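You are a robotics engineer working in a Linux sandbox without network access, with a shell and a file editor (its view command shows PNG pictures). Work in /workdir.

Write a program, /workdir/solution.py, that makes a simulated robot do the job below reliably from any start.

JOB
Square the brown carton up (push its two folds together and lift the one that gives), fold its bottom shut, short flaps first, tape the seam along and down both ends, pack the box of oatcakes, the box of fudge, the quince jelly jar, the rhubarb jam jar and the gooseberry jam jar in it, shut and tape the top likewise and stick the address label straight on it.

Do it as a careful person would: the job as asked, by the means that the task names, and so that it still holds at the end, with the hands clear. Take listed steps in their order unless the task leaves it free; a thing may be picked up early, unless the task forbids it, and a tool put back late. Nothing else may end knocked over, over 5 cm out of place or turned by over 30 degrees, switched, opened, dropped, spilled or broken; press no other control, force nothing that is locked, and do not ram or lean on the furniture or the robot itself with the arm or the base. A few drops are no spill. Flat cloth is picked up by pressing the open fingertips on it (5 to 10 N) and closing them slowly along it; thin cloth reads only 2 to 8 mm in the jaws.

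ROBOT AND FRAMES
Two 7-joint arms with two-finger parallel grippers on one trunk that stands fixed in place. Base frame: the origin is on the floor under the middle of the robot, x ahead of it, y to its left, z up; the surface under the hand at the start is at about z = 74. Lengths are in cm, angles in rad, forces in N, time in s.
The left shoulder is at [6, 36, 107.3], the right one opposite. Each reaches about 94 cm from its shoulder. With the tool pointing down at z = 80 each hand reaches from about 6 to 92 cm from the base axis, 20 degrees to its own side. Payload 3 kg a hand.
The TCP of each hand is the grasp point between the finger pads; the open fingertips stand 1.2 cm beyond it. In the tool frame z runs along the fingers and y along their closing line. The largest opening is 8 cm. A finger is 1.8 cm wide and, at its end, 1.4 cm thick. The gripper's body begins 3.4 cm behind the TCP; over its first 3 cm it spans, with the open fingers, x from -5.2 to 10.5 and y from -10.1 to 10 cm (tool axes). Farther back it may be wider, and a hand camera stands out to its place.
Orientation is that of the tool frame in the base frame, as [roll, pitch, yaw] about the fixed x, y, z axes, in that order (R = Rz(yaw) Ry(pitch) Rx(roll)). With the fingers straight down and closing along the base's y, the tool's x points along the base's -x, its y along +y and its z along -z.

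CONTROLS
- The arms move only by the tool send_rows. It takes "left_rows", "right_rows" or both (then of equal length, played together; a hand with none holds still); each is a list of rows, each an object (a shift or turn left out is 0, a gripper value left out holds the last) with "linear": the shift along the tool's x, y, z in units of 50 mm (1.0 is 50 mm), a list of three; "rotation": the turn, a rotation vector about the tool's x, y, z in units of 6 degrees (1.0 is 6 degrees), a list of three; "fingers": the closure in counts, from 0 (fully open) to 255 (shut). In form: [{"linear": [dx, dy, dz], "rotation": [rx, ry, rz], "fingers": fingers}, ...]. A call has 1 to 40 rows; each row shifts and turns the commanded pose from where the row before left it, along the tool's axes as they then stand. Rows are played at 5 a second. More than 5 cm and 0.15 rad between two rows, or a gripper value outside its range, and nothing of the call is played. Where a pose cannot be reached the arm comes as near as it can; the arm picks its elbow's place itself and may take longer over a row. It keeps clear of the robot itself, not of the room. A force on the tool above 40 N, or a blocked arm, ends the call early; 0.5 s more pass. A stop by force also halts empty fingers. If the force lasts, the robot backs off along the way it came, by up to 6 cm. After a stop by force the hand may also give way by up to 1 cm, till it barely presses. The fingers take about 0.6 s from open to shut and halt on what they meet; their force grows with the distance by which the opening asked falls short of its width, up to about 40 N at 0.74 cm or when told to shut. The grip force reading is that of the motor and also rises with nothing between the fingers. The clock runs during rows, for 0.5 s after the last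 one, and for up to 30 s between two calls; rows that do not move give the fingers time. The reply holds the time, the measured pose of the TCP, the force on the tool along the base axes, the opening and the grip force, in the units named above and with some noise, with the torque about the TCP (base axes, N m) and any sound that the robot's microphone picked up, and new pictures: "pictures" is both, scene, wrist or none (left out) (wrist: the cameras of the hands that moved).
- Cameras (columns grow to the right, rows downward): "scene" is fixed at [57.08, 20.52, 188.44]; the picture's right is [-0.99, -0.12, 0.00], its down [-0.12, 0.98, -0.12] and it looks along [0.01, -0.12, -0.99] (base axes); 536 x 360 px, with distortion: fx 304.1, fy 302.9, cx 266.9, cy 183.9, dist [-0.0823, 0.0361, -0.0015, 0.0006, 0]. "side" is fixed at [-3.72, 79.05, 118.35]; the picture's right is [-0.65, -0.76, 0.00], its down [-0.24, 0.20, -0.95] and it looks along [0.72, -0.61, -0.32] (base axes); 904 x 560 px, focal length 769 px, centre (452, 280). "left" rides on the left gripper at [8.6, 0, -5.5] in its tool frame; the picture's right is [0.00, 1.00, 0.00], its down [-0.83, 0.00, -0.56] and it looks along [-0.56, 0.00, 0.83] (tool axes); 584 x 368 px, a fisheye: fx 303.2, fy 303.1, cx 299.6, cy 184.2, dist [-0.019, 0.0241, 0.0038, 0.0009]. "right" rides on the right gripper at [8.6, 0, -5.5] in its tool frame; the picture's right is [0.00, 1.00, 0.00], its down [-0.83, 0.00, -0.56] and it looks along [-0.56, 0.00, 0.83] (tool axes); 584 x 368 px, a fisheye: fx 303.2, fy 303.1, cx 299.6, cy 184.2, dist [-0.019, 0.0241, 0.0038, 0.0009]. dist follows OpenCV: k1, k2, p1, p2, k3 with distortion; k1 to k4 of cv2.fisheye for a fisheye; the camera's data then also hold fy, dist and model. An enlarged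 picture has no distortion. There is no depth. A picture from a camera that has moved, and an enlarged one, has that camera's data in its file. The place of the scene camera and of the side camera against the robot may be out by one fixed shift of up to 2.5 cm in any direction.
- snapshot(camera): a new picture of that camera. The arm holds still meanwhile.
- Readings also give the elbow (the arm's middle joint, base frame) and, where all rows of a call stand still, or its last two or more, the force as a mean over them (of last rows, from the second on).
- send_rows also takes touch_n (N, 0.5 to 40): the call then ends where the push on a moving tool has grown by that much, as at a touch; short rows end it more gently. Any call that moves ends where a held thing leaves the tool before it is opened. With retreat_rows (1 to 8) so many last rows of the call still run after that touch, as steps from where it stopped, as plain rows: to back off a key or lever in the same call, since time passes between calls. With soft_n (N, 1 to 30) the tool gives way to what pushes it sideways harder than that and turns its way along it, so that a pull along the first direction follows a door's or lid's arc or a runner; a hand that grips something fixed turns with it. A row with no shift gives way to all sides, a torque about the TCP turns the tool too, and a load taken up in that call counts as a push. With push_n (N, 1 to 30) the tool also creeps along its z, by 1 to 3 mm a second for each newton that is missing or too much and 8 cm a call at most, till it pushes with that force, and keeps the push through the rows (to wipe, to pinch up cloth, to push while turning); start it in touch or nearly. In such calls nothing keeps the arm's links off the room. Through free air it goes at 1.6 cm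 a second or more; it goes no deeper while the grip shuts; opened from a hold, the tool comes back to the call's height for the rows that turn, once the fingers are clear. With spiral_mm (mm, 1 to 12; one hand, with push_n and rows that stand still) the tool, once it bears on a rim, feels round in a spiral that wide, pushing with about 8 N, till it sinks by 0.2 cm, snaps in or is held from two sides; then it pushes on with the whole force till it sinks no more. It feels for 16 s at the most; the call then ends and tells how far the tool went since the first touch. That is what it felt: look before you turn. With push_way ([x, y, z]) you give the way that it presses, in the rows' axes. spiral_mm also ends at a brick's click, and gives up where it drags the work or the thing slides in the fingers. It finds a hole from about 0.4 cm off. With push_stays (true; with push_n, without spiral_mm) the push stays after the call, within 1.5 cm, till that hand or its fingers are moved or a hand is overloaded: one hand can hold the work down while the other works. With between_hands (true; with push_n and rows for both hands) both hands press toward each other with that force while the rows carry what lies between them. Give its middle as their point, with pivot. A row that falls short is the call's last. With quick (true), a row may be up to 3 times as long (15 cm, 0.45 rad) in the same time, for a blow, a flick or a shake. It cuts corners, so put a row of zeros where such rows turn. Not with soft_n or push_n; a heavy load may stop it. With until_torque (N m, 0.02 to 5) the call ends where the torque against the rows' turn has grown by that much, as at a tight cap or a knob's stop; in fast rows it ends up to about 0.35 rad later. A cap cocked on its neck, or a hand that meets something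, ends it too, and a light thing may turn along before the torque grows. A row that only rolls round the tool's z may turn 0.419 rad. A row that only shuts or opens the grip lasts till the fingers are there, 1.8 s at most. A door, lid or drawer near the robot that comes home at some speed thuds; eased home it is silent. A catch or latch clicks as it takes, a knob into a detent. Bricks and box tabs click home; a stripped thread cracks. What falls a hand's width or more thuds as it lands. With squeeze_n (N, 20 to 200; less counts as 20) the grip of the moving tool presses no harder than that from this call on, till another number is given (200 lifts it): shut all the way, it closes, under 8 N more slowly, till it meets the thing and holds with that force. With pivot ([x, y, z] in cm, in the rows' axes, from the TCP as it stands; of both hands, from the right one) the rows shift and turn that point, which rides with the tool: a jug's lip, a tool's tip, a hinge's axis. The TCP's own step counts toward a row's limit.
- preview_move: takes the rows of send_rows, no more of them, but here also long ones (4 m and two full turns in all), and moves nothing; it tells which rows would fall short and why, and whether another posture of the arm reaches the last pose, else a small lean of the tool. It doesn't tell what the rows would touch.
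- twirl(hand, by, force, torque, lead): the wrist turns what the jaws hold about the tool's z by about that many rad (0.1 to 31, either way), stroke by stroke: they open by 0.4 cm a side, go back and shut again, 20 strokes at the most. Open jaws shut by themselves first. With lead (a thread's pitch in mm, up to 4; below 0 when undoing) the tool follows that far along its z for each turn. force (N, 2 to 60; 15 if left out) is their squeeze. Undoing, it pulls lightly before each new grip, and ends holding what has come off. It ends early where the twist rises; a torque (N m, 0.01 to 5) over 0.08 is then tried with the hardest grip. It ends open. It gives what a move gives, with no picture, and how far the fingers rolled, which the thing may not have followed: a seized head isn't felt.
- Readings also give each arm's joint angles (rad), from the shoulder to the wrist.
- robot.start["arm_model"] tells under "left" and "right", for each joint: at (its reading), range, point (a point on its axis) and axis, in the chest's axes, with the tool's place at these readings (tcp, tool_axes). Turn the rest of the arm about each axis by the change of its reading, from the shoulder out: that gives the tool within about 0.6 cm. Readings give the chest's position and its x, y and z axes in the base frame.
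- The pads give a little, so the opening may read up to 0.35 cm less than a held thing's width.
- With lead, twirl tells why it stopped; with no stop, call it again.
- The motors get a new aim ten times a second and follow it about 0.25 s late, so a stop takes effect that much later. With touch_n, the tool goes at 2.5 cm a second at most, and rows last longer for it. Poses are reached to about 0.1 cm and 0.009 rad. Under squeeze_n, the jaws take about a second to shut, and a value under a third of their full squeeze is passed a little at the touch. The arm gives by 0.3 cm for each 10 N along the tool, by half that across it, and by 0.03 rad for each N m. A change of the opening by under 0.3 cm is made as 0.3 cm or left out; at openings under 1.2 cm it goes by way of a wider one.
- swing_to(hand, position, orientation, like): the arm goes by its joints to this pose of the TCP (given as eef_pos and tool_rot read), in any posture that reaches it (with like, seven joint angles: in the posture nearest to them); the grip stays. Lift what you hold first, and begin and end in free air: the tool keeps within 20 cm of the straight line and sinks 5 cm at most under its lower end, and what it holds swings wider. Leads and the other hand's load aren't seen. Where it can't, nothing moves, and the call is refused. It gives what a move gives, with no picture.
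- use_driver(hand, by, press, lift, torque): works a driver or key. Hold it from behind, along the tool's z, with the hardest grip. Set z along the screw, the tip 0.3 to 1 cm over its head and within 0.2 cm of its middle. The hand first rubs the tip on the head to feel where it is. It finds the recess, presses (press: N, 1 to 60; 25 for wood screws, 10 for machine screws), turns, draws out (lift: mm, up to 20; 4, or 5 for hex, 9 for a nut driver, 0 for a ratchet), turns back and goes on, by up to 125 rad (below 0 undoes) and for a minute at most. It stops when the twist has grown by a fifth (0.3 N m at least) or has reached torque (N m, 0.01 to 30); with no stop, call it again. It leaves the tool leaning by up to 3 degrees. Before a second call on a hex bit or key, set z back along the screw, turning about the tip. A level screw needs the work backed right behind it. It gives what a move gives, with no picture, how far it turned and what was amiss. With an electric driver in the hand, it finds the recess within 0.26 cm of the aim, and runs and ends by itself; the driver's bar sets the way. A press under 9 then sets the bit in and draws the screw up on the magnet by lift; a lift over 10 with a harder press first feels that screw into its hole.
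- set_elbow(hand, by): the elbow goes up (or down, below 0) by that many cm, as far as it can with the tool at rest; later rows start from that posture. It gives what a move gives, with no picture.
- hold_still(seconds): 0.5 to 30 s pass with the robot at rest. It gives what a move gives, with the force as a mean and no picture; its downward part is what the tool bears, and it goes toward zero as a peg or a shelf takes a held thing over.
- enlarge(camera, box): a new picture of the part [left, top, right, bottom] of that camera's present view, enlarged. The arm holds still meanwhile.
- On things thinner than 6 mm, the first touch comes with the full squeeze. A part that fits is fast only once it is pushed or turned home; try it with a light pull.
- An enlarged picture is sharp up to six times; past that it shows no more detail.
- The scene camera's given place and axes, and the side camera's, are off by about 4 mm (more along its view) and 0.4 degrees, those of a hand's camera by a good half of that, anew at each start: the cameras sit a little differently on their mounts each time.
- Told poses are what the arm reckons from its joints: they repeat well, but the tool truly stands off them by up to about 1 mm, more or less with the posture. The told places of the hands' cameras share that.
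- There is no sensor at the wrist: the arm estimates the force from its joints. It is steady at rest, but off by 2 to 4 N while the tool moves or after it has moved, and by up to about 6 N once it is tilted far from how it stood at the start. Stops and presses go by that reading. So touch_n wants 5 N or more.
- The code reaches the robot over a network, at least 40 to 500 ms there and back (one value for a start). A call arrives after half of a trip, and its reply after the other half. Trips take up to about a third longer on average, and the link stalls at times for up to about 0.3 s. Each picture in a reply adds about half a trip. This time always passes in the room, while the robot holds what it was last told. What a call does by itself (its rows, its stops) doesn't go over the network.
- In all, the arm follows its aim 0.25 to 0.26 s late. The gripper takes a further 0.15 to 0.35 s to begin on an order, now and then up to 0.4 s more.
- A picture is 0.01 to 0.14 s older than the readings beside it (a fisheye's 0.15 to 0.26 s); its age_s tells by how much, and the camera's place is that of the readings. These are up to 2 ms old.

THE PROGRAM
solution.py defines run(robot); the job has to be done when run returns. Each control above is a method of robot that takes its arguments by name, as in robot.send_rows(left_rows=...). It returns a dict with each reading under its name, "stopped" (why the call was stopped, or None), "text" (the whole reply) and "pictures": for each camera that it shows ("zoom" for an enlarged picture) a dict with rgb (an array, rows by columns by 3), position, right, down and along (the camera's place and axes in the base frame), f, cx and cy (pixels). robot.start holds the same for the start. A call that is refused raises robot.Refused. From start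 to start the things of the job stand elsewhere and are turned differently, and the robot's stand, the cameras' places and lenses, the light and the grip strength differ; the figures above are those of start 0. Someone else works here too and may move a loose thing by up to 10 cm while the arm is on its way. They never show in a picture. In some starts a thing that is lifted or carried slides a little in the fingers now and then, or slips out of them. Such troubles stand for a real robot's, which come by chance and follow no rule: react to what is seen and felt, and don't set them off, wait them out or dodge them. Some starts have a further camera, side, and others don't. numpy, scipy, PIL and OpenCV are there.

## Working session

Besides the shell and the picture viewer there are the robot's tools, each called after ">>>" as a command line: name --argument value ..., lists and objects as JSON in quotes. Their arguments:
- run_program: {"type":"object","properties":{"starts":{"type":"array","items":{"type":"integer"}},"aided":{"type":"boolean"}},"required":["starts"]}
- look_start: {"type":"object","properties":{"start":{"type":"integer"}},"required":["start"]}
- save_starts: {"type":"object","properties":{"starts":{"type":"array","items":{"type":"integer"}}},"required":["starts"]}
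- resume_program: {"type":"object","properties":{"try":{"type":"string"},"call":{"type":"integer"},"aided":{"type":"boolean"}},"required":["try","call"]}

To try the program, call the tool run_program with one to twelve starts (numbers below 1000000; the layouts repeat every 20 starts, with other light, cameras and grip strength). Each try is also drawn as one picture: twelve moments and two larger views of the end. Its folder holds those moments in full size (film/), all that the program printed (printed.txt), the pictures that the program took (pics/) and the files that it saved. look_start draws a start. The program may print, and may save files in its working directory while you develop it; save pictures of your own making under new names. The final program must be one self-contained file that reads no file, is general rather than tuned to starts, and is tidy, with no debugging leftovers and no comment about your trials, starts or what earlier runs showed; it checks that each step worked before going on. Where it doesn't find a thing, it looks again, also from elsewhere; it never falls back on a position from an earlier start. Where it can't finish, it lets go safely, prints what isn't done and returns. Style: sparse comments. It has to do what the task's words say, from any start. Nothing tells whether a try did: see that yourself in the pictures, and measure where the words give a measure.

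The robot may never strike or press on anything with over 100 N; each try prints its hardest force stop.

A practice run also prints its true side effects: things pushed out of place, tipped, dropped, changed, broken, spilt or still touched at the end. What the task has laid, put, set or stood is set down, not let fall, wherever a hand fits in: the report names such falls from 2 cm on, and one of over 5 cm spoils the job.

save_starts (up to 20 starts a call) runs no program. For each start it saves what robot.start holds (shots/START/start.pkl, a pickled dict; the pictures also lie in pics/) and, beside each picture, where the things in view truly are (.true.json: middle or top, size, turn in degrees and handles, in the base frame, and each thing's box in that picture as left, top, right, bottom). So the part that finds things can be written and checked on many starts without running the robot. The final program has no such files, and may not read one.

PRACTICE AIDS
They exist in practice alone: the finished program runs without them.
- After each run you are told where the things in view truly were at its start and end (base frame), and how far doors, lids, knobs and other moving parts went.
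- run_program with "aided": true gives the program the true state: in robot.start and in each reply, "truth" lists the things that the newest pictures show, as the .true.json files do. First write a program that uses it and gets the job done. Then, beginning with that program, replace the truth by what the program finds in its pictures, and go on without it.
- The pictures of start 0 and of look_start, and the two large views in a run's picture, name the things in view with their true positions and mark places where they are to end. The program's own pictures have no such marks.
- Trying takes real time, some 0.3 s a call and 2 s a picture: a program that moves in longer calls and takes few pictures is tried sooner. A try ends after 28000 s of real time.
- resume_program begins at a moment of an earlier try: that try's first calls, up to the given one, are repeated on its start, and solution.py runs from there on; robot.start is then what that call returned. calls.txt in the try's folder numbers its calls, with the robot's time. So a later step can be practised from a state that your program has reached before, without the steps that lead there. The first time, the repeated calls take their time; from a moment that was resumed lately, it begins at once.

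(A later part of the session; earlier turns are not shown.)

>>> run_program --starts '[160,161,162,163,164,165,166,167,168,169]'

```text
start 160: the program ran to its end; ended at 935 s after 445 calls; force stops 0; side effects: none; picture: runs/098_start160/film.png
truly, at the start (base frame, cm): brown carton middle [63.1, 11.4, 74.2], turned -83.0 degrees; box of oatcakes middle [69.7, 50.8, 77.4], turned -41.0 degrees; brown carton inside top [58.9, 10.9, 81.3], turned -83.0 degrees; box of fudge middle [69.3, 39.6, 77.1], turned -41.0 degrees; quince jelly jar middle [55.1, 37.6, 77.5], turned -41.0 degrees; rhubarb jam jar middle [62.6, 32.5, 77.5], turned -41.0 degrees; gooseberry jam jar middle [61.0, 44.4, 77.5], turned -41.0 degrees; address label middle [59.2, -40.1, 81.5], turned -104.0 degrees; brown carton back bottom flap middle [56.6, -3.5, 75.1], turned to 0.0 degrees (shut 90.0, open 0.0); brown carton right bottom flap middle [57.4, -6.5, 74.4], turned to -0.0 degrees (shut 90.0, open 0.0); brown carton back wall middle [64.9, -2.4, 75.1], turned to 178.0 degrees (shut 90.0, open 0.0); brown carton front bottom flap middle [54.8, 10.3, 74.2], turned to 0.0 degrees (shut 90.0, open 0.0); brown carton right wall middle [65.3, -5.5, 74.4], turned to 2.0 degrees (shut 90.0, open 0.0); brown carton left bottom flap middle [54.8, 13.4, 74.8], turned to 0.0 degrees (shut 90.0, open 0.0); red tape gun middle [60.2, -25.6, 76.9], turned 0.0 degrees; brown carton left wall middle [62.7, 14.4, 74.8], turned to 2.0 degrees (shut 90.0, open 0.0)
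truly, at the end (base frame, cm): brown carton middle [56.8, 11.0, 79.0], turned -5.0 degrees; box of oatcakes middle [51.7, -0.5, 77.7], turned 172.0 degrees; brown carton inside top [56.1, 3.9, 74.8], turned -5.0 degrees; box of fudge middle [61.2, -1.4, 77.5], turned -91.0 degrees; quince jelly jar middle [62.2, 4.6, 77.8], turned -40.0 degrees; rhubarb jam jar middle [56.3, 5.2, 77.4], turned -39.0 degrees; gooseberry jam jar middle [51.0, 5.7, 77.8], turned -86.0 degrees; address label middle [55.8, 1.5, 84.0], turned -96.0 degrees; brown carton front top flap middle [56.4, 7.4, 83.8], turned to 90.2 degrees (shut 90.0, open 0.0); brown carton back top flap middle [56.2, 0.2, 83.8], turned to 90.3 degrees (shut 90.0, open 0.0); brown carton left top flap middle [49.8, 4.5, 83.4], turned to 89.9 degrees (shut 90.0, open 0.0); brown carton right top flap middle [62.9, 3.1, 83.4], turned to 89.9 degrees (shut 90.0, open 0.0); brown carton back wall middle [55.9, -3.3, 79.0], turned to 91.9 degrees (shut 90.0, open 0.0); brown carton left wall middle [46.2, 4.7, 79.0], turned to 88.1 degrees (shut 90.0, open 0.0); brown carton right wall middle [66.5, 2.9, 79.0], turned to 88.1 degrees (shut 90.0, open 0.0); brown carton front bottom flap middle [56.4, 7.4, 74.2], turned to 90.0 degrees (shut 90.0, open 0.0)
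truly, parts that move: brown carton back bottom flap turns from 90 (shut) to 0 (open) degrees: 0 at the start, -2 to 90.3 on the way, 90 at the end; brown carton right bottom flap turns from 90 (shut) to 0 (open) degrees: -0 at the start, -0 to 103.6 on the way, 89.7 at the end; brown carton back wall turns from 90 (shut) to 0 (open) degrees: 178 at the start, 45.5 to 178 on the way, 91.9 at the end; brown carton front bottom flap turns from 90 (shut) to 0 (open) degrees: 0 at the start, -1.1 to 90.3 on the way, 90 at the end; brown carton right wall turns from 90 (shut) to 0 (open) degrees: 2 at the start, 2 to 134.5 on the way, 88.1 at the end; brown carton left bottom flap turns from 90 (shut) to 0 (open) degrees: 0 at the start, 0 to 103.2 on the way, 89.7 at the end; brown carton left wall turns from 90 (shut) to 0 (open) degrees: 2 at the start, 2 to 134.5 on the way, 88.1 at the end; brown carton left top flap turns from 90 (shut) to 0 (open) degrees: 0 at the start, 0 to 101.9 on the way, 89.9 at the end

start 161: the program ran to its end; ended at 821 s after 451 calls; force stops 0; side effects: none; picture: runs/098_start161/film.png
truly, at the start (base frame, cm): brown carton middle [45.9, 12.6, 74.2], turned -91.0 degrees; box of oatcakes middle [54.0, 37.0, 77.4], turned -143.0 degrees; brown carton inside top [41.7, 12.7, 81.3], turned -91.0 degrees; box of fudge middle [43.1, 39.8, 77.1], turned -143.0 degrees; quince jelly jar middle [44.2, 54.1, 77.5], turned -143.0 degrees; rhubarb jam jar middle [37.6, 47.9, 77.5], turned -143.0 degrees; gooseberry jam jar middle [49.6, 46.9, 77.5], turned -143.0 degrees; address label middle [49.3, -38.8, 81.5], turned -99.0 degrees; brown carton back wall middle [45.5, -1.4, 75.1], turned to 178.0 degrees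 (shut 90.0, open 0.0); brown carton back top flap middle [53.9, -1.6, 75.1], turned to 0.0 degrees (shut 90.0, open 0.0); brown carton front top flap middle [54.2, 12.4, 74.2], turned to 0.0 degrees (shut 90.0, open 0.0); brown carton left wall middle [45.9, 15.6, 74.8], turned to 2.0 degrees (shut 90.0, open 0.0); brown carton back bottom flap middle [37.1, -1.1, 75.1], turned to 0.0 degrees (shut 90.0, open 0.0); brown carton left top flap middle [53.9, 15.4, 74.8], turned to 0.0 degrees (shut 90.0, open 0.0); brown carton right bottom flap middle [37.4, -4.2, 74.4], turned to -0.0 degrees (shut 90.0, open 0.0); brown carton front bottom flap middle [37.5, 12.8, 74.2], turned to 0.0 degrees (shut 90.0, open 0.0)
truly, at the end (base frame, cm): brown carton middle [47.8, 17.5, 79.0], turned -1.0 degrees; box of oatcakes middle [43.3, 5.8, 77.7], turned 174.0 degrees; brown carton inside top [47.6, 10.3, 74.8], turned -1.0 degrees; box of fudge middle [53.5, 6.0, 77.5], turned -78.0 degrees; quince jelly jar middle [53.5, 12.1, 77.8], turned -143.0 degrees; rhubarb jam jar middle [47.9, 12.4, 77.4], turned -143.0 degrees; gooseberry jam jar middle [42.3, 12.4, 77.8], turned 176.0 degrees; address label middle [47.8, 7.1, 84.0], turned -92.0 degrees; brown carton back top flap middle [48.1, 6.7, 83.8], turned to 90.3 degrees (shut 90.0, open 0.0); brown carton front top flap middle [47.7, 13.9, 83.8], turned to 90.3 degrees (shut 90.0, open 0.0); brown carton right top flap middle [54.5, 10.0, 83.4], turned to 90.0 degrees (shut 90.0, open 0.0); brown carton left top flap middle [41.3, 10.6, 83.4], turned to 89.9 degrees (shut 90.0, open 0.0); brown carton back wall middle [48.0, 3.1, 79.0], turned to 92.3 degrees (shut 90.0, open 0.0); brown carton right wall middle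 [58.1, 10.0, 79.0], turned to 87.7 degrees (shut 90.0, open 0.0); brown carton left wall middle [37.7, 10.5, 79.0], turned to 87.7 degrees (shut 90.0, open 0.0); brown carton back bottom flap middle [48.1, 6.7, 74.2], turned to 90.0 degrees (shut 90.0, open 0.0)
truly, parts that move: brown carton back wall turns from 90 (shut) to 0 (open) degrees: 178 at the start, 45 to 178 on the way, 92.3 at the end; brown carton back top flap turns from 90 (shut) to 0 (open) degrees: 0 at the start, -134.4 to 90.3 on the way, 90.3 at the end; brown carton front top flap turns from 90 (shut) to 0 (open) degrees: 0 at the start, -138.9 to 90.3 on the way, 90.3 at the end; brown carton left wall turns from 90 (shut) to 0 (open) degrees: 2 at the start, 2 to 135 on the way, 87.7 at the end; brown carton back bottom flap turns from 90 (shut) to 0 (open) degrees: 0 at the start, -1.7 to 90.3 on the way, 90 at the end; brown carton left top flap turns from 90 (shut) to 0 (open) degrees: 0 at the start, 0 to 102.9 on the way, 89.9 at the end; brown carton right bottom flap turns from 90 (shut) to 0 (open) degrees: -0 at the start, -0 to 103.8 on the way, 89.7 at the end; brown carton front bottom flap turns from 90 (shut) to 0 (open) degrees: 0 at the start, -1.5 to 90.3 on the way, 90 at the end

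start 162: the program ran to its end; ended at 890 s after 448 calls; force stops 0; side effects: none; picture: runs/098_start162/film.png
truly, at the start (base frame, cm): brown carton middle [50.9, 13.8, 74.2], turned -86.0 degrees; box of oatcakes middle [46.9, 48.2, 77.4], turned 68.0 degrees; brown carton inside top [46.7, 13.5, 81.3], turned -86.0 degrees; box of fudge middle [57.7, 51.3, 77.1], turned 68.0 degrees; quince jelly jar middle [64.0, 38.5, 77.5], turned 68.0 degrees; rhubarb jam jar middle [66.5, 47.2, 77.5], turned 68.0 degrees; gooseberry jam jar middle [55.7, 41.9, 77.5], turned 68.0 degrees; address label middle [53.1, -40.1, 81.5], turned -107.0 degrees; preserves tray middle [56.9, 46.3, 74.5], turned 68.0 degrees; brown carton back wall middle [51.7, -0.2, 75.1], turned to 178.0 degrees (shut 90.0, open 0.0); brown carton back top flap middle [60.1, 0.3, 75.1], turned to 0.0 degrees (shut 90.0, open 0.0); brown carton back bottom flap middle [43.4, -0.7, 75.1], turned to 0.0 degrees (shut 90.0, open 0.0); brown carton right bottom flap middle [43.9, -3.7, 74.4], turned to -0.0 degrees (shut 90.0, open 0.0); brown carton front top flap middle [59.3, 14.3, 74.2], turned to 0.0 degrees (shut 90.0, open 0.0); brown carton left wall middle [50.7, 16.8, 74.8], turned to 2.0 degrees (shut 90.0, open 0.0); brown carton left top flap middle [58.7, 17.3, 74.8], turned to 0.0 degrees (shut 90.0, open 0.0)
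truly, at the end (base frame, cm): brown carton middle [53.3, 16.2, 79.0], turned -3.0 degrees; box of oatcakes middle [48.6, 4.4, 77.7], turned -3.0 degrees; brown carton inside top [52.9, 9.0, 74.8], turned -3.0 degrees; box of fudge middle [58.0, 4.3, 77.5], turned 96.0 degrees; quince jelly jar middle [59.2, 10.5, 77.8], turned 68.0 degrees; rhubarb jam jar middle [53.4, 10.8, 77.4], turned 68.0 degrees; gooseberry jam jar middle [47.4, 11.4, 77.8], turned 24.0 degrees; address label middle [52.9, 6.2, 84.0], turned -93.0 degrees; brown carton back top flap middle [53.2, 5.4, 83.8], turned to 90.3 degrees (shut 90.0, open 0.0); brown carton front top flap middle [53.1, 12.6, 83.8], turned to 90.3 degrees (shut 90.0, open 0.0); brown carton right top flap middle [59.8, 8.5, 83.4], turned to 89.9 degrees (shut 90.0, open 0.0); brown carton left top flap middle [46.6, 9.5, 83.4], turned to 89.9 degrees (shut 90.0, open 0.0); brown carton back wall middle [53.0, 1.8, 79.0], turned to 92.1 degrees (shut 90.0, open 0.0); brown carton left wall middle [43.0, 9.6, 79.0], turned to 87.9 degrees (shut 90.0, open 0.0); brown carton right wall middle [63.3, 8.4, 79.0], turned to 87.9 degrees (shut 90.0, open 0.0); brown carton back bottom flap middle [53.2, 5.4, 74.2], turned to 90.0 degrees (shut 90.0, open 0.0)
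truly, parts that move: brown carton back wall turns from 90 (shut) to 0 (open) degrees: 178 at the start, 45 to 178 on the way, 92.1 at the end; brown carton back top flap turns from 90 (shut) to 0 (open) degrees: 0 at the start, -133.5 to 90.3 on the way, 90.3 at the end; brown carton back bottom flap turns from 90 (shut) to 0 (open) degrees: 0 at the start, -1.7 to 90.3 on the way, 90 at the end; brown carton right bottom flap turns from 90 (shut) to 0 (open) degrees: -0 at the start, -0 to 104.8 on the way, 89.7 at the end; brown carton front top flap turns from 90 (shut) to 0 (open) degrees: 0 at the start, -136 to 90.3 on the way, 90.3 at the end; brown carton left wall turns from 90 (shut) to 0 (open) degrees: 2 at the start, 2 to 135 on the way, 87.9 at the end; brown carton left top flap turns from 90 (shut) to 0 (open) degrees: 0 at the start, 0 to 102.6 on the way, 89.9 at the end; brown carton front bottom flap turns from 90 (shut) to 0 (open) degrees: 0 at the start, -1.5 to 90.3 on the way, 90 at the end

start 163: the program ran to its end; ended at 1141 s after 543 calls; force stops 0; side effects: none; picture: runs/098_start163/film.png
truly, at the start (base frame, cm): brown carton middle [66.2, 1.9, 74.2], turned -114.0 degrees; box of oatcakes middle [79.1, 26.8, 77.4], turned -170.0 degrees; brown carton inside top [62.3, 3.6, 81.3], turned -114.0 degrees; box of fudge middle [70.6, 34.2, 77.1], turned -170.0 degrees; quince jelly jar middle [78.0, 46.5, 77.5], turned -170.0 degrees; rhubarb jam jar middle [69.3, 43.8, 77.5], turned -170.0 degrees; gooseberry jam jar middle [79.6, 37.6, 77.5], turned -169.0 degrees; address label middle [62.1, -49.6, 81.5], turned -103.0 degrees; brown carton back bottom flap middle [52.8, -7.5, 75.1], turned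 to 0.0 degrees (shut 90.0, open 0.0); brown carton right bottom flap middle [52.0, -10.4, 74.4], turned to -0.0 degrees (shut 90.0, open 0.0); brown carton back wall middle [60.5, -10.9, 75.1], turned to 178.0 degrees (shut 90.0, open 0.0); brown carton front bottom flap middle [58.5, 5.3, 74.2], turned to 0.0 degrees (shut 90.0, open 0.0); brown carton left bottom flap middle [60.0, 7.9, 74.8], turned to 0.0 degrees (shut 90.0, open 0.0); brown carton back top flap middle [68.2, -14.2, 75.1], turned to 0.0 degrees (shut 90.0, open 0.0); brown carton left wall middle [67.4, 4.7, 74.8], turned to 2.0 degrees (shut 90.0, open 0.0); brown carton front top flap middle [73.8, -1.4, 74.2], turned to 0.0 degrees (shut 90.0, open 0.0)
truly, at the end (base frame, cm): brown carton middle [57.6, 10.7, 79.0], turned 3.0 degrees; box of oatcakes middle [54.1, -1.7, 77.7], turned -177.0 degrees; brown carton inside top [57.9, 3.5, 74.8], turned 3.0 degrees; box of fudge middle [64.0, -0.5, 77.5], turned -75.0 degrees; quince jelly jar middle [63.6, 5.4, 77.8], turned -147.0 degrees; rhubarb jam jar middle [58.0, 5.3, 77.4], turned -168.0 degrees; gooseberry jam jar middle [52.3, 5.3, 77.8], turned 33.0 degrees; address label middle [58.0, 0.6, 84.0], turned -87.0 degrees; brown carton back top flap middle [58.5, -0.1, 83.8], turned to 90.3 degrees (shut 90.0, open 0.0); brown carton front top flap middle [57.8, 7.1, 83.8], turned to 90.3 degrees (shut 90.0, open 0.0); brown carton right top flap middle [64.8, 3.7, 83.4], turned to 89.9 degrees (shut 90.0, open 0.0); brown carton left top flap middle [51.5, 3.3, 83.4], turned to 89.9 degrees (shut 90.0, open 0.0); brown carton back wall middle [58.7, -3.7, 79.0], turned to 91.7 degrees (shut 90.0, open 0.0); brown carton left wall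 middle [48.0, 3.0, 79.0], turned to 88.3 degrees (shut 90.0, open 0.0); brown carton right wall middle [68.3, 4.0, 79.0], turned to 88.3 degrees (shut 90.0, open 0.0); brown carton back bottom flap middle [58.5, -0.1, 74.2], turned to 90.0 degrees (shut 90.0, open 0.0)
truly, parts that move: brown carton back bottom flap turns from 90 (shut) to 0 (open) degrees: 0 at the start, -1.9 to 90.3 on the way, 90 at the end; brown carton right bottom flap turns from 90 (shut) to 0 (open) degrees: -0 at the start, -0 to 102.8 on the way, 89.7 at the end; brown carton back wall turns from 90 (shut) to 0 (open) degrees: 178 at the start, 45.3 to 178 on the way, 91.7 at the end; brown carton front bottom flap turns from 90 (shut) to 0 (open) degrees: 0 at the start, -1.3 to 90.3 on the way, 90 at the end; brown carton left bottom flap turns from 90 (shut) to 0 (open) degrees: 0 at the start, 0 to 101.7 on the way, 89.7 at the end; brown carton back top flap turns from 90 (shut) to 0 (open) degrees: 0 at the start, -135.3 to 90.3 on the way, 90.3 at the end; brown carton left wall turns from 90 (shut) to 0 (open) degrees: 2 at the start, 2 to 134.7 on the way, 88.3 at the end; brown carton front top flap turns from 90 (shut) to 0 (open) degrees: 0 at the start, -136.5 to 90.3 on the way, 90.3 at the end
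Trying again: stopped in row 17 (right hand): the held thing left the tool.

start 164: the program ran to its end; ended at 1007 s after 492 calls; force stops 0; side effects: none; picture: runs/098_start164/film.png
truly, at the start (base frame, cm): brown carton middle [64.7, 17.0, 74.2], turned -107.0 degrees; box of oatcakes middle [87.2, 42.6, 77.4], turned -138.0 degrees; brown carton inside top [60.6, 18.2, 81.3], turned -107.0 degrees; box of fudge middle [76.1, 44.3, 77.1], turned -138.0 degrees; quince jelly jar middle [75.9, 58.6, 77.5], turned -138.0 degrees; rhubarb jam jar middle [69.9, 51.8, 77.5], turned -138.0 degrees; gooseberry jam jar middle [82.0, 52.0, 77.5], turned -138.0 degrees; address label middle [66.6, -35.5, 81.5], turned -91.0 degrees; brown carton back wall middle [60.6, 3.6, 75.1], turned to 178.0 degrees (shut 90.0, open 0.0); brown carton back top flap middle [68.6, 1.2, 75.1], turned to 0.0 degrees (shut 90.0, open 0.0); brown carton right bottom flap middle [52.1, 3.1, 74.4], turned to -0.0 degrees (shut 90.0, open 0.0); brown carton back bottom flap middle [52.6, 6.0, 75.1], turned to 0.0 degrees (shut 90.0, open 0.0); red tape gun middle [67.2, -21.0, 76.9], turned 2.0 degrees; brown carton front top flap middle [72.7, 14.5, 74.2], turned to 0.0 degrees (shut 90.0, open 0.0); brown carton left wall middle [65.5, 19.9, 74.8], turned to 2.0 degrees (shut 90.0, open 0.0); brown carton left top flap middle [73.2, 17.5, 74.8], turned to 0.0 degrees (shut 90.0, open 0.0)
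truly, at the end (base frame, cm): brown carton middle [58.5, 21.4, 79.0], turned -5.0 degrees; box of oatcakes middle [53.1, 10.0, 77.7], turned 171.0 degrees; brown carton inside top [57.9, 14.3, 74.8], turned -5.0 degrees; box of fudge middle [62.8, 9.3, 77.5], turned -87.0 degrees; quince jelly jar middle [64.0, 15.4, 77.8], turned -122.0 degrees; rhubarb jam jar middle [58.1, 15.8, 77.4], turned -136.0 degrees; gooseberry jam jar middle [52.4, 16.6, 77.8], turned 58.0 degrees; address label middle [57.9, 11.3, 84.0], turned -95.0 degrees; brown carton front top flap middle [58.2, 17.9, 83.8], turned to 90.3 degrees (shut 90.0, open 0.0); brown carton back top flap middle [57.9, 10.6, 83.8], turned to 90.3 degrees (shut 90.0, open 0.0); brown carton left top flap middle [51.4, 14.9, 83.4], turned to 89.9 degrees (shut 90.0, open 0.0); brown carton right top flap middle [64.6, 13.6, 83.4], turned to 89.9 degrees (shut 90.0, open 0.0); brown carton back wall middle [57.6, 7.1, 79.0], turned to 91.5 degrees (shut 90.0, open 0.0); brown carton left wall middle [47.9, 15.1, 79.0], turned to 88.5 degrees (shut 90.0, open 0.0); brown carton right wall middle [68.2, 13.4, 79.0], turned to 88.5 degrees (shut 90.0, open 0.0); brown carton front bottom flap middle [58.2, 17.9, 74.2], turned to 90.0 degrees (shut 90.0, open 0.0)
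truly, parts that move: brown carton back wall turns from 90 (shut) to 0 (open) degrees: 178 at the start, 45.4 to 178 on the way, 91.5 at the end; brown carton back top flap turns from 90 (shut) to 0 (open) degrees: 0 at the start, -134.7 to 90.3 on the way, 90.3 at the end; brown carton right bottom flap turns from 90 (shut) to 0 (open) degrees: -0 at the start, -0 to 104.4 on the way, 89.7 at the end; brown carton back bottom flap turns from 90 (shut) to 0 (open) degrees: 0 at the start, -1.9 to 90.3 on the way, 90 at the end; brown carton front top flap turns from 90 (shut) to 0 (open) degrees: 0 at the start, -134.5 to 90.3 on the way, 90.3 at the end; brown carton left wall turns from 90 (shut) to 0 (open) degrees: 2 at the start, 2 to 134.6 on the way, 88.5 at the end; brown carton left top flap turns from 90 (shut) to 0 (open) degrees: 0 at the start, 0 to 102.4 on the way, 89.9 at the end; brown carton front bottom flap turns from 90 (shut) to 0 (open) degrees: 0 at the start, -1.4 to 90.3 on the way, 90 at the end
Trying again: stopped in row 8 (right hand): the held thing left the tool.

start 165: the program ran to its end; ended at 978 s after 520 calls; force stops 0; side effects: none; picture: runs/098_start165/film.png
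truly, at the start (base frame, cm): brown carton middle [57.3, 6.0, 74.2], turned -85.0 degrees; box of oatcakes middle [54.1, 44.2, 77.4], turned 3.0 degrees; brown carton inside top [53.1, 5.6, 81.3], turned -85.0 degrees; box of fudge middle [61.5, 35.8, 77.1], turned 3.0 degrees; quince jelly jar middle [52.5, 24.6, 77.5], turned 3.0 degrees; rhubarb jam jar middle [61.4, 26.1, 77.5], turned 3.0 degrees; gooseberry jam jar middle [52.1, 33.6, 77.5], turned 3.0 degrees; address label middle [59.2, -43.7, 81.5], turned -89.0 degrees; brown carton back top flap middle [66.7, -7.3, 75.1], turned to 0.0 degrees (shut 90.0, open 0.0); preserves tray middle [56.5, 34.3, 74.5], turned 3.0 degrees; red tape gun middle [57.5, -29.3, 76.9], turned 0.0 degrees; brown carton right wall middle [58.6, -11.0, 74.4], turned to 2.0 degrees (shut 90.0, open 0.0); brown carton back wall middle [58.4, -8.0, 75.1], turned to 178.0 degrees (shut 90.0, open 0.0); carton leaflet middle [86.1, -0.5, 87.3], turned -93.0 degrees; brown carton right bottom flap middle [50.7, -11.6, 74.4], turned to -0.0 degrees (shut 90.0, open 0.0); brown carton back bottom flap middle [50.0, -8.6, 75.1], turned to 0.0 degrees (shut 90.0, open 0.0)
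truly, at the end (base frame, cm): brown carton middle [57.1, 7.1, 79.0], turned 0.0 degrees; box of oatcakes middle [53.0, -4.9, 77.7], turned -2.0 degrees; brown carton inside top [57.1, 0.0, 74.8], turned 0.0 degrees; box of fudge middle [62.6, -4.6, 77.5], turned 97.0 degrees; quince jelly jar middle [63.2, 2.1, 77.8], turned 8.0 degrees; rhubarb jam jar middle [57.3, 1.9, 77.4], turned -102.0 degrees; gooseberry jam jar middle [51.8, 2.2, 77.8], turned -38.0 degrees; address label middle [56.7, -3.3, 84.0], turned -91.0 degrees; brown carton front top flap middle [57.1, 3.6, 83.8], turned to 90.3 degrees (shut 90.0, open 0.0); brown carton back top flap middle [57.7, -3.6, 83.8], turned to 90.3 degrees (shut 90.0, open 0.0); brown carton left top flap middle [50.8, 0.1, 83.4], turned to 89.9 degrees (shut 90.0, open 0.0); brown carton right top flap middle [64.0, -0.2, 83.4], turned to 89.9 degrees (shut 90.0, open 0.0); brown carton back wall middle [57.7, -7.2, 79.0], turned to 92.4 degrees (shut 90.0, open 0.0); brown carton left wall middle [47.2, -0.1, 79.0], turned to 87.6 degrees (shut 90.0, open 0.0); brown carton right wall middle [67.6, 0.0, 79.0], turned to 87.6 degrees (shut 90.0, open 0.0); red tape gun middle [58.2, -28.9, 76.9], turned -1.0 degrees
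truly, parts that move: brown carton back top flap turns from 90 (shut) to 0 (open) degrees: 0 at the start, -134.1 to 90.3 on the way, 90.3 at the end; brown carton right wall turns from 90 (shut) to 0 (open) degrees: 2 at the start, 2 to 135 on the way, 87.6 at the end; brown carton back wall turns from 90 (shut) to 0 (open) degrees: 178 at the start, 45 to 178 on the way, 92.4 at the end; brown carton right bottom flap turns from 90 (shut) to 0 (open) degrees: -0 at the start, -0.1 to 103.1 on the way, 89.7 at the end; brown carton back bottom flap turns from 90 (shut) to 0 (open) degrees: 0 at the start, -1.7 to 90.3 on the way, 90 at the end; brown carton left bottom flap turns from 90 (shut) to 0 (open) degrees: 0 at the start, 0 to 101.3 on the way, 89.7 at the end; brown carton left wall turns from 90 (shut) to 0 (open) degrees: 2 at the start, 2 to 135 on the way, 87.6 at the end; brown carton front bottom flap turns from 90 (shut) to 0 (open) degrees: 0 at the start, -1.5 to 90.3 on the way, 90 at the end
Trying again: stopped in row 7 (left hand): the held thing left the tool.
Trying again: the rhubarb jam jar has toppled.
Trying again: the carton has slid away.

start 166: the program ran to its end; ended at 357 s after 233 calls; force stops 0; side effects: none; picture: runs/098_start166/film.png
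truly, at the start (base frame, cm): brown carton middle [64.8, 3.3, 74.2], turned -100.0 degrees; box of oatcakes middle [76.0, 37.4, 77.4], turned -81.0 degrees; brown carton inside top [60.6, 4.1, 81.3], turned -100.0 degrees; box of fudge middle [68.5, 29.1, 77.1], turned -81.0 degrees; quince jelly jar middle [56.4, 36.7, 77.5], turned -81.0 degrees; rhubarb jam jar middle [58.9, 28.0, 77.5], turned -81.0 degrees; gooseberry jam jar middle [65.3, 38.2, 77.5], turned -80.0 degrees; address label middle [61.3, -45.9, 81.5], turned -86.0 degrees; brown carton back bottom flap middle [54.0, -8.9, 75.1], turned to 0.0 degrees (shut 90.0, open 0.0); brown carton right bottom flap middle [53.8, -12.0, 74.4], turned to -0.0 degrees (shut 90.0, open 0.0); brown carton back wall middle [62.2, -10.5, 75.1], turned to 178.0 degrees (shut 90.0, open 0.0); brown carton front bottom flap middle [56.5, 4.8, 74.2], turned to 0.0 degrees (shut 90.0, open 0.0); brown carton left bottom flap middle [57.5, 7.7, 74.8], turned to 0.0 degrees (shut 90.0, open 0.0); brown carton back top flap middle [70.5, -12.0, 75.1], turned to 0.0 degrees (shut 90.0, open 0.0); brown carton left wall middle [65.3, 6.3, 74.8], turned to 2.0 degrees (shut 90.0, open 0.0); red tape gun middle [60.6, -30.4, 76.9], turned 0.0 degrees
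truly, at the end (base frame, cm): brown carton middle [64.7, 3.5, 85.9], turned -108.0 degrees; box of oatcakes middle [76.0, 37.4, 77.4], turned -81.0 degrees; brown carton inside top [71.5, 1.3, 90.1], turned -108.0 degrees; box of fudge middle [68.5, 29.1, 77.1], turned -81.0 degrees; quince jelly jar middle [56.4, 36.7, 77.5], turned -81.0 degrees; rhubarb jam jar middle [58.9, 28.0, 77.5], turned -81.0 degrees; gooseberry jam jar middle [65.3, 38.2, 77.5], turned -80.0 degrees; address label middle [61.3, -45.9, 81.5], turned -86.0 degrees; brown carton front bottom flap middle [64.7, 3.5, 94.3], turned to 0.5 degrees (shut 90.0, open 0.0); brown carton back bottom flap middle [75.6, -0.6, 93.0], turned to 49.9 degrees (shut 90.0, open 0.0); brown carton left bottom flap middle [73.3, 7.4, 90.7], turned to 84.6 degrees (shut 90.0, open 0.0); brown carton right bottom flap middle [69.6, -5.3, 90.4], turned to 88.6 degrees (shut 90.0, open 0.0); brown carton back wall middle [78.2, -1.4, 85.9], turned to 92.6 degrees (shut 90.0, open 0.0); brown carton left wall middle [74.5, 10.7, 85.9], turned to 87.4 degrees (shut 90.0, open 0.0); carton leaflet middle [91.2, -6.2, 87.3], turned -88.0 degrees; brown carton front top flap middle [64.7, 3.5, 77.5], turned to 0.8 degrees (shut 90.0, open 0.0)
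truly, parts that move: brown carton back bottom flap turns from 90 (shut) to 0 (open) degrees: 0 at the start, -1.9 to 90.4 on the way, 49.9 at the end; brown carton right bottom flap turns from 90 (shut) to 0 (open) degrees: -0 at the start, -0.1 to 103.6 on the way, 88.6 at the end; brown carton back wall turns from 90 (shut) to 0 (open) degrees: 178 at the start, 45 to 178 on the way, 92.6 at the end; brown carton front bottom flap turns from 90 (shut) to 0 (open) degrees: 0 at the start, -11.7 to 0.5 on the way, 0.5 at the end; brown carton left bottom flap turns from 90 (shut) to 0 (open) degrees: 0 at the start, 0 to 102.4 on the way, 84.6 at the end; brown carton back top flap turns from 90 (shut) to 0 (open) degrees: 0 at the start, -0.1 to 3.9 on the way, 1.3 at the end; brown carton left wall turns from 90 (shut) to 0 (open) degrees: 2 at the start, 2 to 135 on the way, 87.4 at the end; brown carton right wall turns from 90 (shut) to 0 (open) degrees: 2 at the start, 2 to 87.4 on the way, 87.4 at the end
Trying again: the tape does not cover the seam and both ends.
Trying again: a hand did not get where it was sent.
Trying again: a hand did not get where it was sent.
Trying again: a hand did not get where it was sent.
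Trying again: a hand did not get where it was sent.
Trying again: stopped in row 2 (left hand): the arm was blocked (arm near the other arm).
Stopped: stopped in row 2 (left hand): the arm was blocked (arm near the other arm); the commanded pose is now the measured one. Not done: shutting and taping the bottom, turning it over, packing, shutting and taping the top, sticking the label on.

start 167: the program ran to its end; ended at 929 s after 478 calls; force stops 0; side effects: none; picture: runs/098_start167/film.png
truly, at the start (base frame, cm): brown carton middle [58.8, 12.9, 74.2], turned -116.0 degrees; box of oatcakes middle [63.5, 36.1, 77.4], turned -156.0 degrees; brown carton inside top [55.1, 14.8, 81.3], turned -116.0 degrees; box of fudge middle [53.6, 41.4, 77.1], turned -156.0 degrees; quince jelly jar middle [58.0, 55.0, 77.5], turned -156.0 degrees; rhubarb jam jar middle [50.2, 50.5, 77.5], turned -156.0 degrees; gooseberry jam jar middle [61.6, 46.8, 77.5], turned -156.0 degrees; address label middle [58.3, -39.0, 81.5], turned -83.0 degrees; brown carton back wall middle [52.8, 0.3, 75.1], turned to 178.0 degrees (shut 90.0, open 0.0); brown carton back top flap middle [60.3, -3.3, 75.1], turned to 0.0 degrees (shut 90.0, open 0.0); brown carton back bottom flap middle [45.2, 4.0, 75.1], turned to 0.0 degrees (shut 90.0, open 0.0); brown carton right bottom flap middle [44.3, 1.1, 74.4], turned to -0.0 degrees (shut 90.0, open 0.0); brown carton front top flap middle [66.4, 9.3, 74.2], turned to 0.0 degrees (shut 90.0, open 0.0); brown carton left wall middle [60.2, 15.6, 74.8], turned to 2.0 degrees (shut 90.0, open 0.0); brown carton left top flap middle [67.4, 12.2, 74.8], turned to 0.0 degrees (shut 90.0, open 0.0); brown carton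 front bottom flap middle [51.3, 16.6, 74.2], turned to 0.0 degrees (shut 90.0, open 0.0)
truly, at the end (base frame, cm): brown carton middle [54.2, 14.1, 79.0], turned 0.0 degrees; box of oatcakes middle [50.1, 2.2, 77.7], turned 177.0 degrees; brown carton inside top [54.2, 6.9, 74.8], turned 0.0 degrees; box of fudge middle [60.1, 2.6, 77.5], turned -79.0 degrees; quince jelly jar middle [60.3, 8.8, 77.8], turned -154.0 degrees; rhubarb jam jar middle [54.6, 8.8, 77.4], turned -154.0 degrees; gooseberry jam jar middle [49.0, 8.8, 77.8], turned 163.0 degrees; address label middle [54.0, 3.7, 84.0], turned -91.0 degrees; brown carton back top flap middle [54.8, 3.3, 83.8], turned to 90.3 degrees (shut 90.0, open 0.0); brown carton front top flap middle [54.2, 10.5, 83.8], turned to 90.3 degrees (shut 90.0, open 0.0); brown carton left top flap middle [47.9, 7.0, 83.4], turned to 89.9 degrees (shut 90.0, open 0.0); brown carton right top flap middle [61.2, 6.8, 83.4], turned to 90.0 degrees (shut 90.0, open 0.0); brown carton back wall middle [54.9, -0.2, 79.0], turned to 92.5 degrees (shut 90.0, open 0.0); brown carton left wall middle [44.3, 6.9, 79.0], turned to 87.5 degrees (shut 90.0, open 0.0); brown carton right wall middle [64.7, 7.0, 79.0], turned to 87.5 degrees (shut 90.0, open 0.0); brown carton front bottom flap middle [54.2, 10.5, 74.2], turned to 90.0 degrees (shut 90.0, open 0.0)
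truly, parts that move: brown carton back wall turns from 90 (shut) to 0 (open) degrees: 178 at the start, 45.2 to 178 on the way, 92.5 at the end; brown carton back top flap turns from 90 (shut) to 0 (open) degrees: 0 at the start, -133.4 to 90.3 on the way, 90.3 at the end; brown carton back bottom flap turns from 90 (shut) to 0 (open) degrees: 0 at the start, -1.9 to 90.3 on the way, 90 at the end; brown carton right bottom flap turns from 90 (shut) to 0 (open) degrees: -0 at the start, -0 to 104.6 on the way, 89.7 at the end; brown carton front top flap turns from 90 (shut) to 0 (open) degrees: 0 at the start, -138.4 to 90.3 on the way, 90.3 at the end; brown carton left wall turns from 90 (shut) to 0 (open) degrees: 2 at the start, 2 to 134.8 on the way, 87.5 at the end; brown carton left top flap turns from 90 (shut) to 0 (open) degrees: 0 at the start, 0 to 102.2 on the way, 89.9 at the end; brown carton front bottom flap turns from 90 (shut) to 0 (open) degrees: 0 at the start, -1.4 to 90.3 on the way, 90 at the end
Trying again: stopped in row 4 (left hand): the held thing left the tool.

start 168: the program ran to its end; ended at 804 s after 456 calls; force stops 0; side effects: none; picture: runs/098_start168/film.png
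truly, at the start (base frame, cm): brown carton middle [61.8, -1.6, 74.2], turned -110.0 degrees; box of oatcakes middle [52.8, 26.4, 77.4], turned 84.0 degrees; brown carton inside top [57.8, -0.2, 81.3], turned -110.0 degrees; box of fudge middle [62.3, 32.4, 77.1], turned 84.0 degrees; quince jelly jar middle [72.0, 21.8, 77.5], turned 84.0 degrees; rhubarb jam jar middle [71.9, 30.9, 77.5], turned 84.0 degrees; gooseberry jam jar middle [63.0, 22.8, 77.5], turned 84.0 degrees; address label middle [64.4, -55.3, 81.5], turned -82.0 degrees; brown carton back top flap middle [65.0, -17.6, 75.1], turned to 0.0 degrees (shut 90.0, open 0.0); brown carton back wall middle [57.1, -14.8, 75.1], turned to 178.0 degrees (shut 90.0, open 0.0); brown carton back bottom flap middle [49.2, -12.0, 75.1], turned to 0.0 degrees (shut 90.0, open 0.0); brown carton right bottom flap middle [48.5, -14.9, 74.4], turned to -0.0 degrees (shut 90.0, open 0.0); red tape gun middle [67.5, -39.3, 76.9], turned 0.0 degrees; brown carton front top flap middle [69.7, -4.5, 74.2], turned to 0.0 degrees (shut 90.0, open 0.0); preserves tray middle [63.0, 27.3, 74.5], turned 84.0 degrees; brown carton left top flap middle [70.3, -1.5, 74.8], turned to 0.0 degrees (shut 90.0, open 0.0)
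truly, at the end (base frame, cm): brown carton middle [59.9, 3.2, 79.0], turned -6.0 degrees; box of oatcakes middle [54.3, -8.2, 77.7], turned -10.0 degrees; brown carton inside top [59.1, -4.0, 74.8], turned -6.0 degrees; box of fudge middle [64.1, -9.1, 77.5], turned 92.0 degrees; quince jelly jar middle [64.8, -2.7, 77.8], turned 84.0 degrees; rhubarb jam jar middle [59.0, -2.1, 77.4], turned 88.0 degrees; gooseberry jam jar middle [54.2, -1.5, 77.8], turned 38.0 degrees; address label middle [58.8, -7.1, 84.0], turned -97.0 degrees; brown carton front top flap middle [59.5, -0.4, 83.8], turned to 90.3 degrees (shut 90.0, open 0.0); brown carton back top flap middle [59.3, -7.6, 83.8], turned to 90.3 degrees (shut 90.0, open 0.0); brown carton left top flap middle [52.8, -3.2, 83.4], turned to 89.9 degrees (shut 90.0, open 0.0); brown carton right top flap middle [65.9, -4.9, 83.4], turned to 89.9 degrees (shut 90.0, open 0.0); brown carton back wall middle [58.9, -11.2, 79.0], turned to 92.4 degrees (shut 90.0, open 0.0); brown carton left wall middle [49.2, -2.9, 79.0], turned to 87.6 degrees (shut 90.0, open 0.0); brown carton right wall middle [69.5, -5.1, 79.0], turned to 87.6 degrees (shut 90.0, open 0.0); brown carton front bottom flap middle [59.5, -0.4, 74.2], turned to 90.0 degrees (shut 90.0, open 0.0)
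truly, parts that move: brown carton back top flap turns from 90 (shut) to 0 (open) degrees: 0 at the start, -134.9 to 90.3 on the way, 90.3 at the end; brown carton back wall turns from 90 (shut) to 0 (open) degrees: 178 at the start, 45 to 178 on the way, 92.4 at the end; brown carton back bottom flap turns from 90 (shut) to 0 (open) degrees: 0 at the start, -1.9 to 90.3 on the way, 90 at the end; brown carton right bottom flap turns from 90 (shut) to 0 (open) degrees: -0 at the start, -0 to 102.9 on the way, 89.7 at the end; brown carton front top flap turns from 90 (shut) to 0 (open) degrees: 0 at the start, -133.9 to 90.3 on the way, 90.3 at the end; brown carton left top flap turns from 90 (shut) to 0 (open) degrees: 0 at the start, 0 to 102.6 on the way, 89.9 at the end; brown carton left wall turns from 90 (shut) to 0 (open) degrees: 2 at the start, 2 to 135 on the way, 87.6 at the end; brown carton left bottom flap turns from 90 (shut) to 0 (open) degrees: 0 at the start, 0 to 101.6 on the way, 89.7 at the end

start 169: the program ran to its end; ended at 952 s after 533 calls; force stops 0; side effects: none; picture: runs/098_start169/film.png
truly, at the start (base frame, cm): brown carton middle [47.7, 1.3, 74.2], turned -87.0 degrees; box of oatcakes middle [47.5, 26.8, 77.4], turned 95.0 degrees; brown carton inside top [43.5, 1.1, 81.3], turned -87.0 degrees; box of fudge middle [55.7, 34.6, 77.1], turned 95.0 degrees; quince jelly jar middle [67.2, 26.1, 77.5], turned 95.0 degrees; rhubarb jam jar middle [65.4, 34.9, 77.5], turned 95.0 degrees; gooseberry jam jar middle [58.2, 25.3, 77.5], turned 95.0 degrees; address label middle [52.8, -50.6, 81.5], turned -92.0 degrees; brown carton back top flap middle [56.8, -12.1, 75.1], turned to 0.0 degrees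 (shut 90.0, open 0.0); brown carton right top flap middle [56.6, -15.2, 74.4], turned to -0.0 degrees (shut 90.0, open 0.0); brown carton back wall middle [48.5, -12.6, 75.1], turned to 178.0 degrees (shut 90.0, open 0.0); brown carton right wall middle [48.6, -15.6, 74.4], turned to 2.0 degrees (shut 90.0, open 0.0); carton leaflet middle [81.1, -6.3, 87.3], turned -85.0 degrees; red tape gun middle [52.6, -35.9, 76.9], turned -1.0 degrees; brown carton back bottom flap middle [40.1, -13.1, 75.1], turned to 0.0 degrees (shut 90.0, open 0.0); brown carton right bottom flap middle [40.6, -16.1, 74.4], turned to -0.0 degrees (shut 90.0, open 0.0)
truly, at the end (base frame, cm): brown carton middle [52.5, 7.7, 79.0], turned 1.0 degrees; box of oatcakes middle [48.6, -4.3, 77.7], turned -1.0 degrees; brown carton inside top [52.7, 0.5, 74.8], turned 1.0 degrees; box of fudge middle [58.6, -3.8, 77.5], turned 100.0 degrees; quince jelly jar middle [58.6, 2.4, 77.8], turned 96.0 degrees; rhubarb jam jar middle [53.0, 2.4, 77.4], turned 96.0 degrees; gooseberry jam jar middle [47.4, 2.3, 77.8], turned 57.0 degrees; address label middle [52.8, -2.8, 84.0], turned -88.0 degrees; brown carton front top flap middle [52.6, 4.1, 83.8], turned to 90.2 degrees (shut 90.0, open 0.0); brown carton back top flap middle [53.3, -3.1, 83.8], turned to 90.2 degrees (shut 90.0, open 0.0); brown carton left top flap middle [46.3, 0.5, 83.4], turned to 89.9 degrees (shut 90.0, open 0.0); brown carton right top flap middle [59.6, 0.6, 83.4], turned to 89.9 degrees (shut 90.0, open 0.0); brown carton back wall middle [53.4, -6.6, 79.0], turned to 92.1 degrees (shut 90.0, open 0.0); brown carton left wall middle [42.8, 0.2, 79.0], turned to 87.9 degrees (shut 90.0, open 0.0); brown carton right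 wall middle [63.1, 0.8, 79.0], turned to 87.9 degrees (shut 90.0, open 0.0); brown carton front bottom flap middle [52.6, 4.1, 74.2], turned to 90.0 degrees (shut 90.0, open 0.0)
truly, parts that move: brown carton back top flap turns from 90 (shut) to 0 (open) degrees: 0 at the start, -134.5 to 90.3 on the way, 90.2 at the end; brown carton right top flap turns from 90 (shut) to 0 (open) degrees: -0 at the start, -0 to 101.9 on the way, 89.9 at the end; brown carton back wall turns from 90 (shut) to 0 (open) degrees: 178 at the start, 45 to 178 on the way, 92.1 at the end; brown carton right wall turns from 90 (shut) to 0 (open) degrees: 2 at the start, 2 to 135 on the way, 87.9 at the end; brown carton back bottom flap turns from 90 (shut) to 0 (open) degrees: 0 at the start, -1.8 to 90 on the way, 90 at the end; brown carton right bottom flap turns from 90 (shut) to 0 (open) degrees: -0 at the start, -0 to 102.6 on the way, 89.7 at the end; brown carton left top flap turns from 90 (shut) to 0 (open) degrees: 0 at the start, 0 to 102.1 on the way, 89.9 at the end; brown carton left wall turns from 90 (shut) to 0 (open) degrees: 2 at the start, 2 to 135 on the way, 87.9 at the end
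Trying again: the tape does not cover the seam and both ends.
```

```bash
cd /workdir
cat runs/098_start166/printed.txt; tail -n +120 runs/098_start166/calls.txt | cut -c1-220
```

```text
Trying again: the tape does not cover the seam and both ends.
Trying again: a hand did not get where it was sent.
Trying again: a hand did not get where it was sent.
Trying again: a hand did not get where it was sent.
Trying again: a hand did not get where it was sent.
Trying again: stopped in row 2 (left hand): the arm was blocked (arm near the other arm).
Stopped: stopped in row 2 (left hand): the arm was blocked (arm near the other arm); the commanded pose is now the measured one. Not done: shutting and taping the bottom, turning it over, packing, shutting and taping the top, sticking the label on.
120 223.5 s send_rows
121 224.3 s send_rows
122 225.1 s send_rows
123 225.9 s send_rows
124 226.7 s send_rows
125 227.5 s send_rows
126 228.3 s send_rows
127 231.1 s send_rows
128 232.5 s send_rows
129 233.3 s send_rows
130 234.2 s send_rows
131 235.6 s send_rows
132 236.4 s send_rows
133 237.2 s send_rows
134 238.6 s send_rows
135 239.4 s send_rows
136 240.2 s send_rows
137 243.5 s send_rows
138 245.1 s send_rows
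139 245.9 s send_rows
140 246.8 s send_rows
141 248.6 s send_rows
142 249.4 s send_rows
143 250.2 s send_rows
144 252.2 s send_rows
145 252.9 s send_rows
146 253.8 s send_rows
147 256.0 s send_rows
148 256.8 s send_rows
149 257.6 s send_rows
150 260.0 s send_rows
151 260.9 s send_rows
152 261.6 s send_rows
153 267.2 s send_rows
154 269.8 s send_rows
155 271.4 s send_rows
156 272.4 s send_rows
157 273.2 s send_rows
158 274.1 s send_rows
159 274.9 s send_rows
160 275.6 s send_rows
161 276.4 s send_rows
162 277.2 s send_rows
163 278.4 s send_rows
164 279.6 s send_rows
165 280.4 s send_rows
166 281.2 s send_rows
167 283.6 s send_rows
168 285.4 s send_rows
169 286.6 s send_rows
170 287.9 s send_rows
171 289.1 s send_rows
172 290.3 s send_rows
173 291.3 s send_rows
174 293.9 s send_rows
175 295.4 s send_rows
176 296.2 s send_rows
177 297.0 s send_rows
178 299.6 s send_rows
179 301.8 s send_rows
180 301.9 s snapshot
181 306.8 s send_rows
182 309.2 s send_rows
183 310.6 s send_rows
184 312.8 s send_rows
185 313.6 s send_rows
186 315.9 s swing_to
187 318.9 s swing_to
188 319.0 s snapshot
189 319.1 s snapshot
190 323.8 s swing_to
191 325.4 s swing_to
192 325.4 s snapshot
193 325.6 s snapshot
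194 330.9 s swing_to
195 333.3 s swing_to
196 333.4 s snapshot
197 333.6 s snapshot
198 335.4 s send_rows
199 336.2 s swing_to
200 337.9 s swing_to
201 337.9 s snapshot
202 338.1 s snapshot
203 338.9 s snapshot
204 339.0 s snapshot
205 340.1 s send_rows
206 341.2 s swing_to
207 342.3 s swing_to
208 342.4 s snapshot
209 342.6 s snapshot
210 343.4 s snapshot
211 343.6 s snapshot
212 344.6 s send_rows
213 345.7 s swing_to
214 346.8 s swing_to
215 346.9 s snapshot
216 347.0 s snapshot
217 347.9 s snapshot
218 348.0 s snapshot
219 349.1 s send_rows
220 350.2 s swing_to
221 351.2 s swing_to
222 351.3 s snapshot
223 351.5 s snapshot
224 352.2 s snapshot
225 352.4 s snapshot
226 353.4 s send_rows
227 354.4 s swing_to
228 355.3 s swing_to
229 355.4 s snapshot
230 355.5 s snapshot
231 356.2 s snapshot
232 356.4 s snapshot
233 357.4 s send_rows
```

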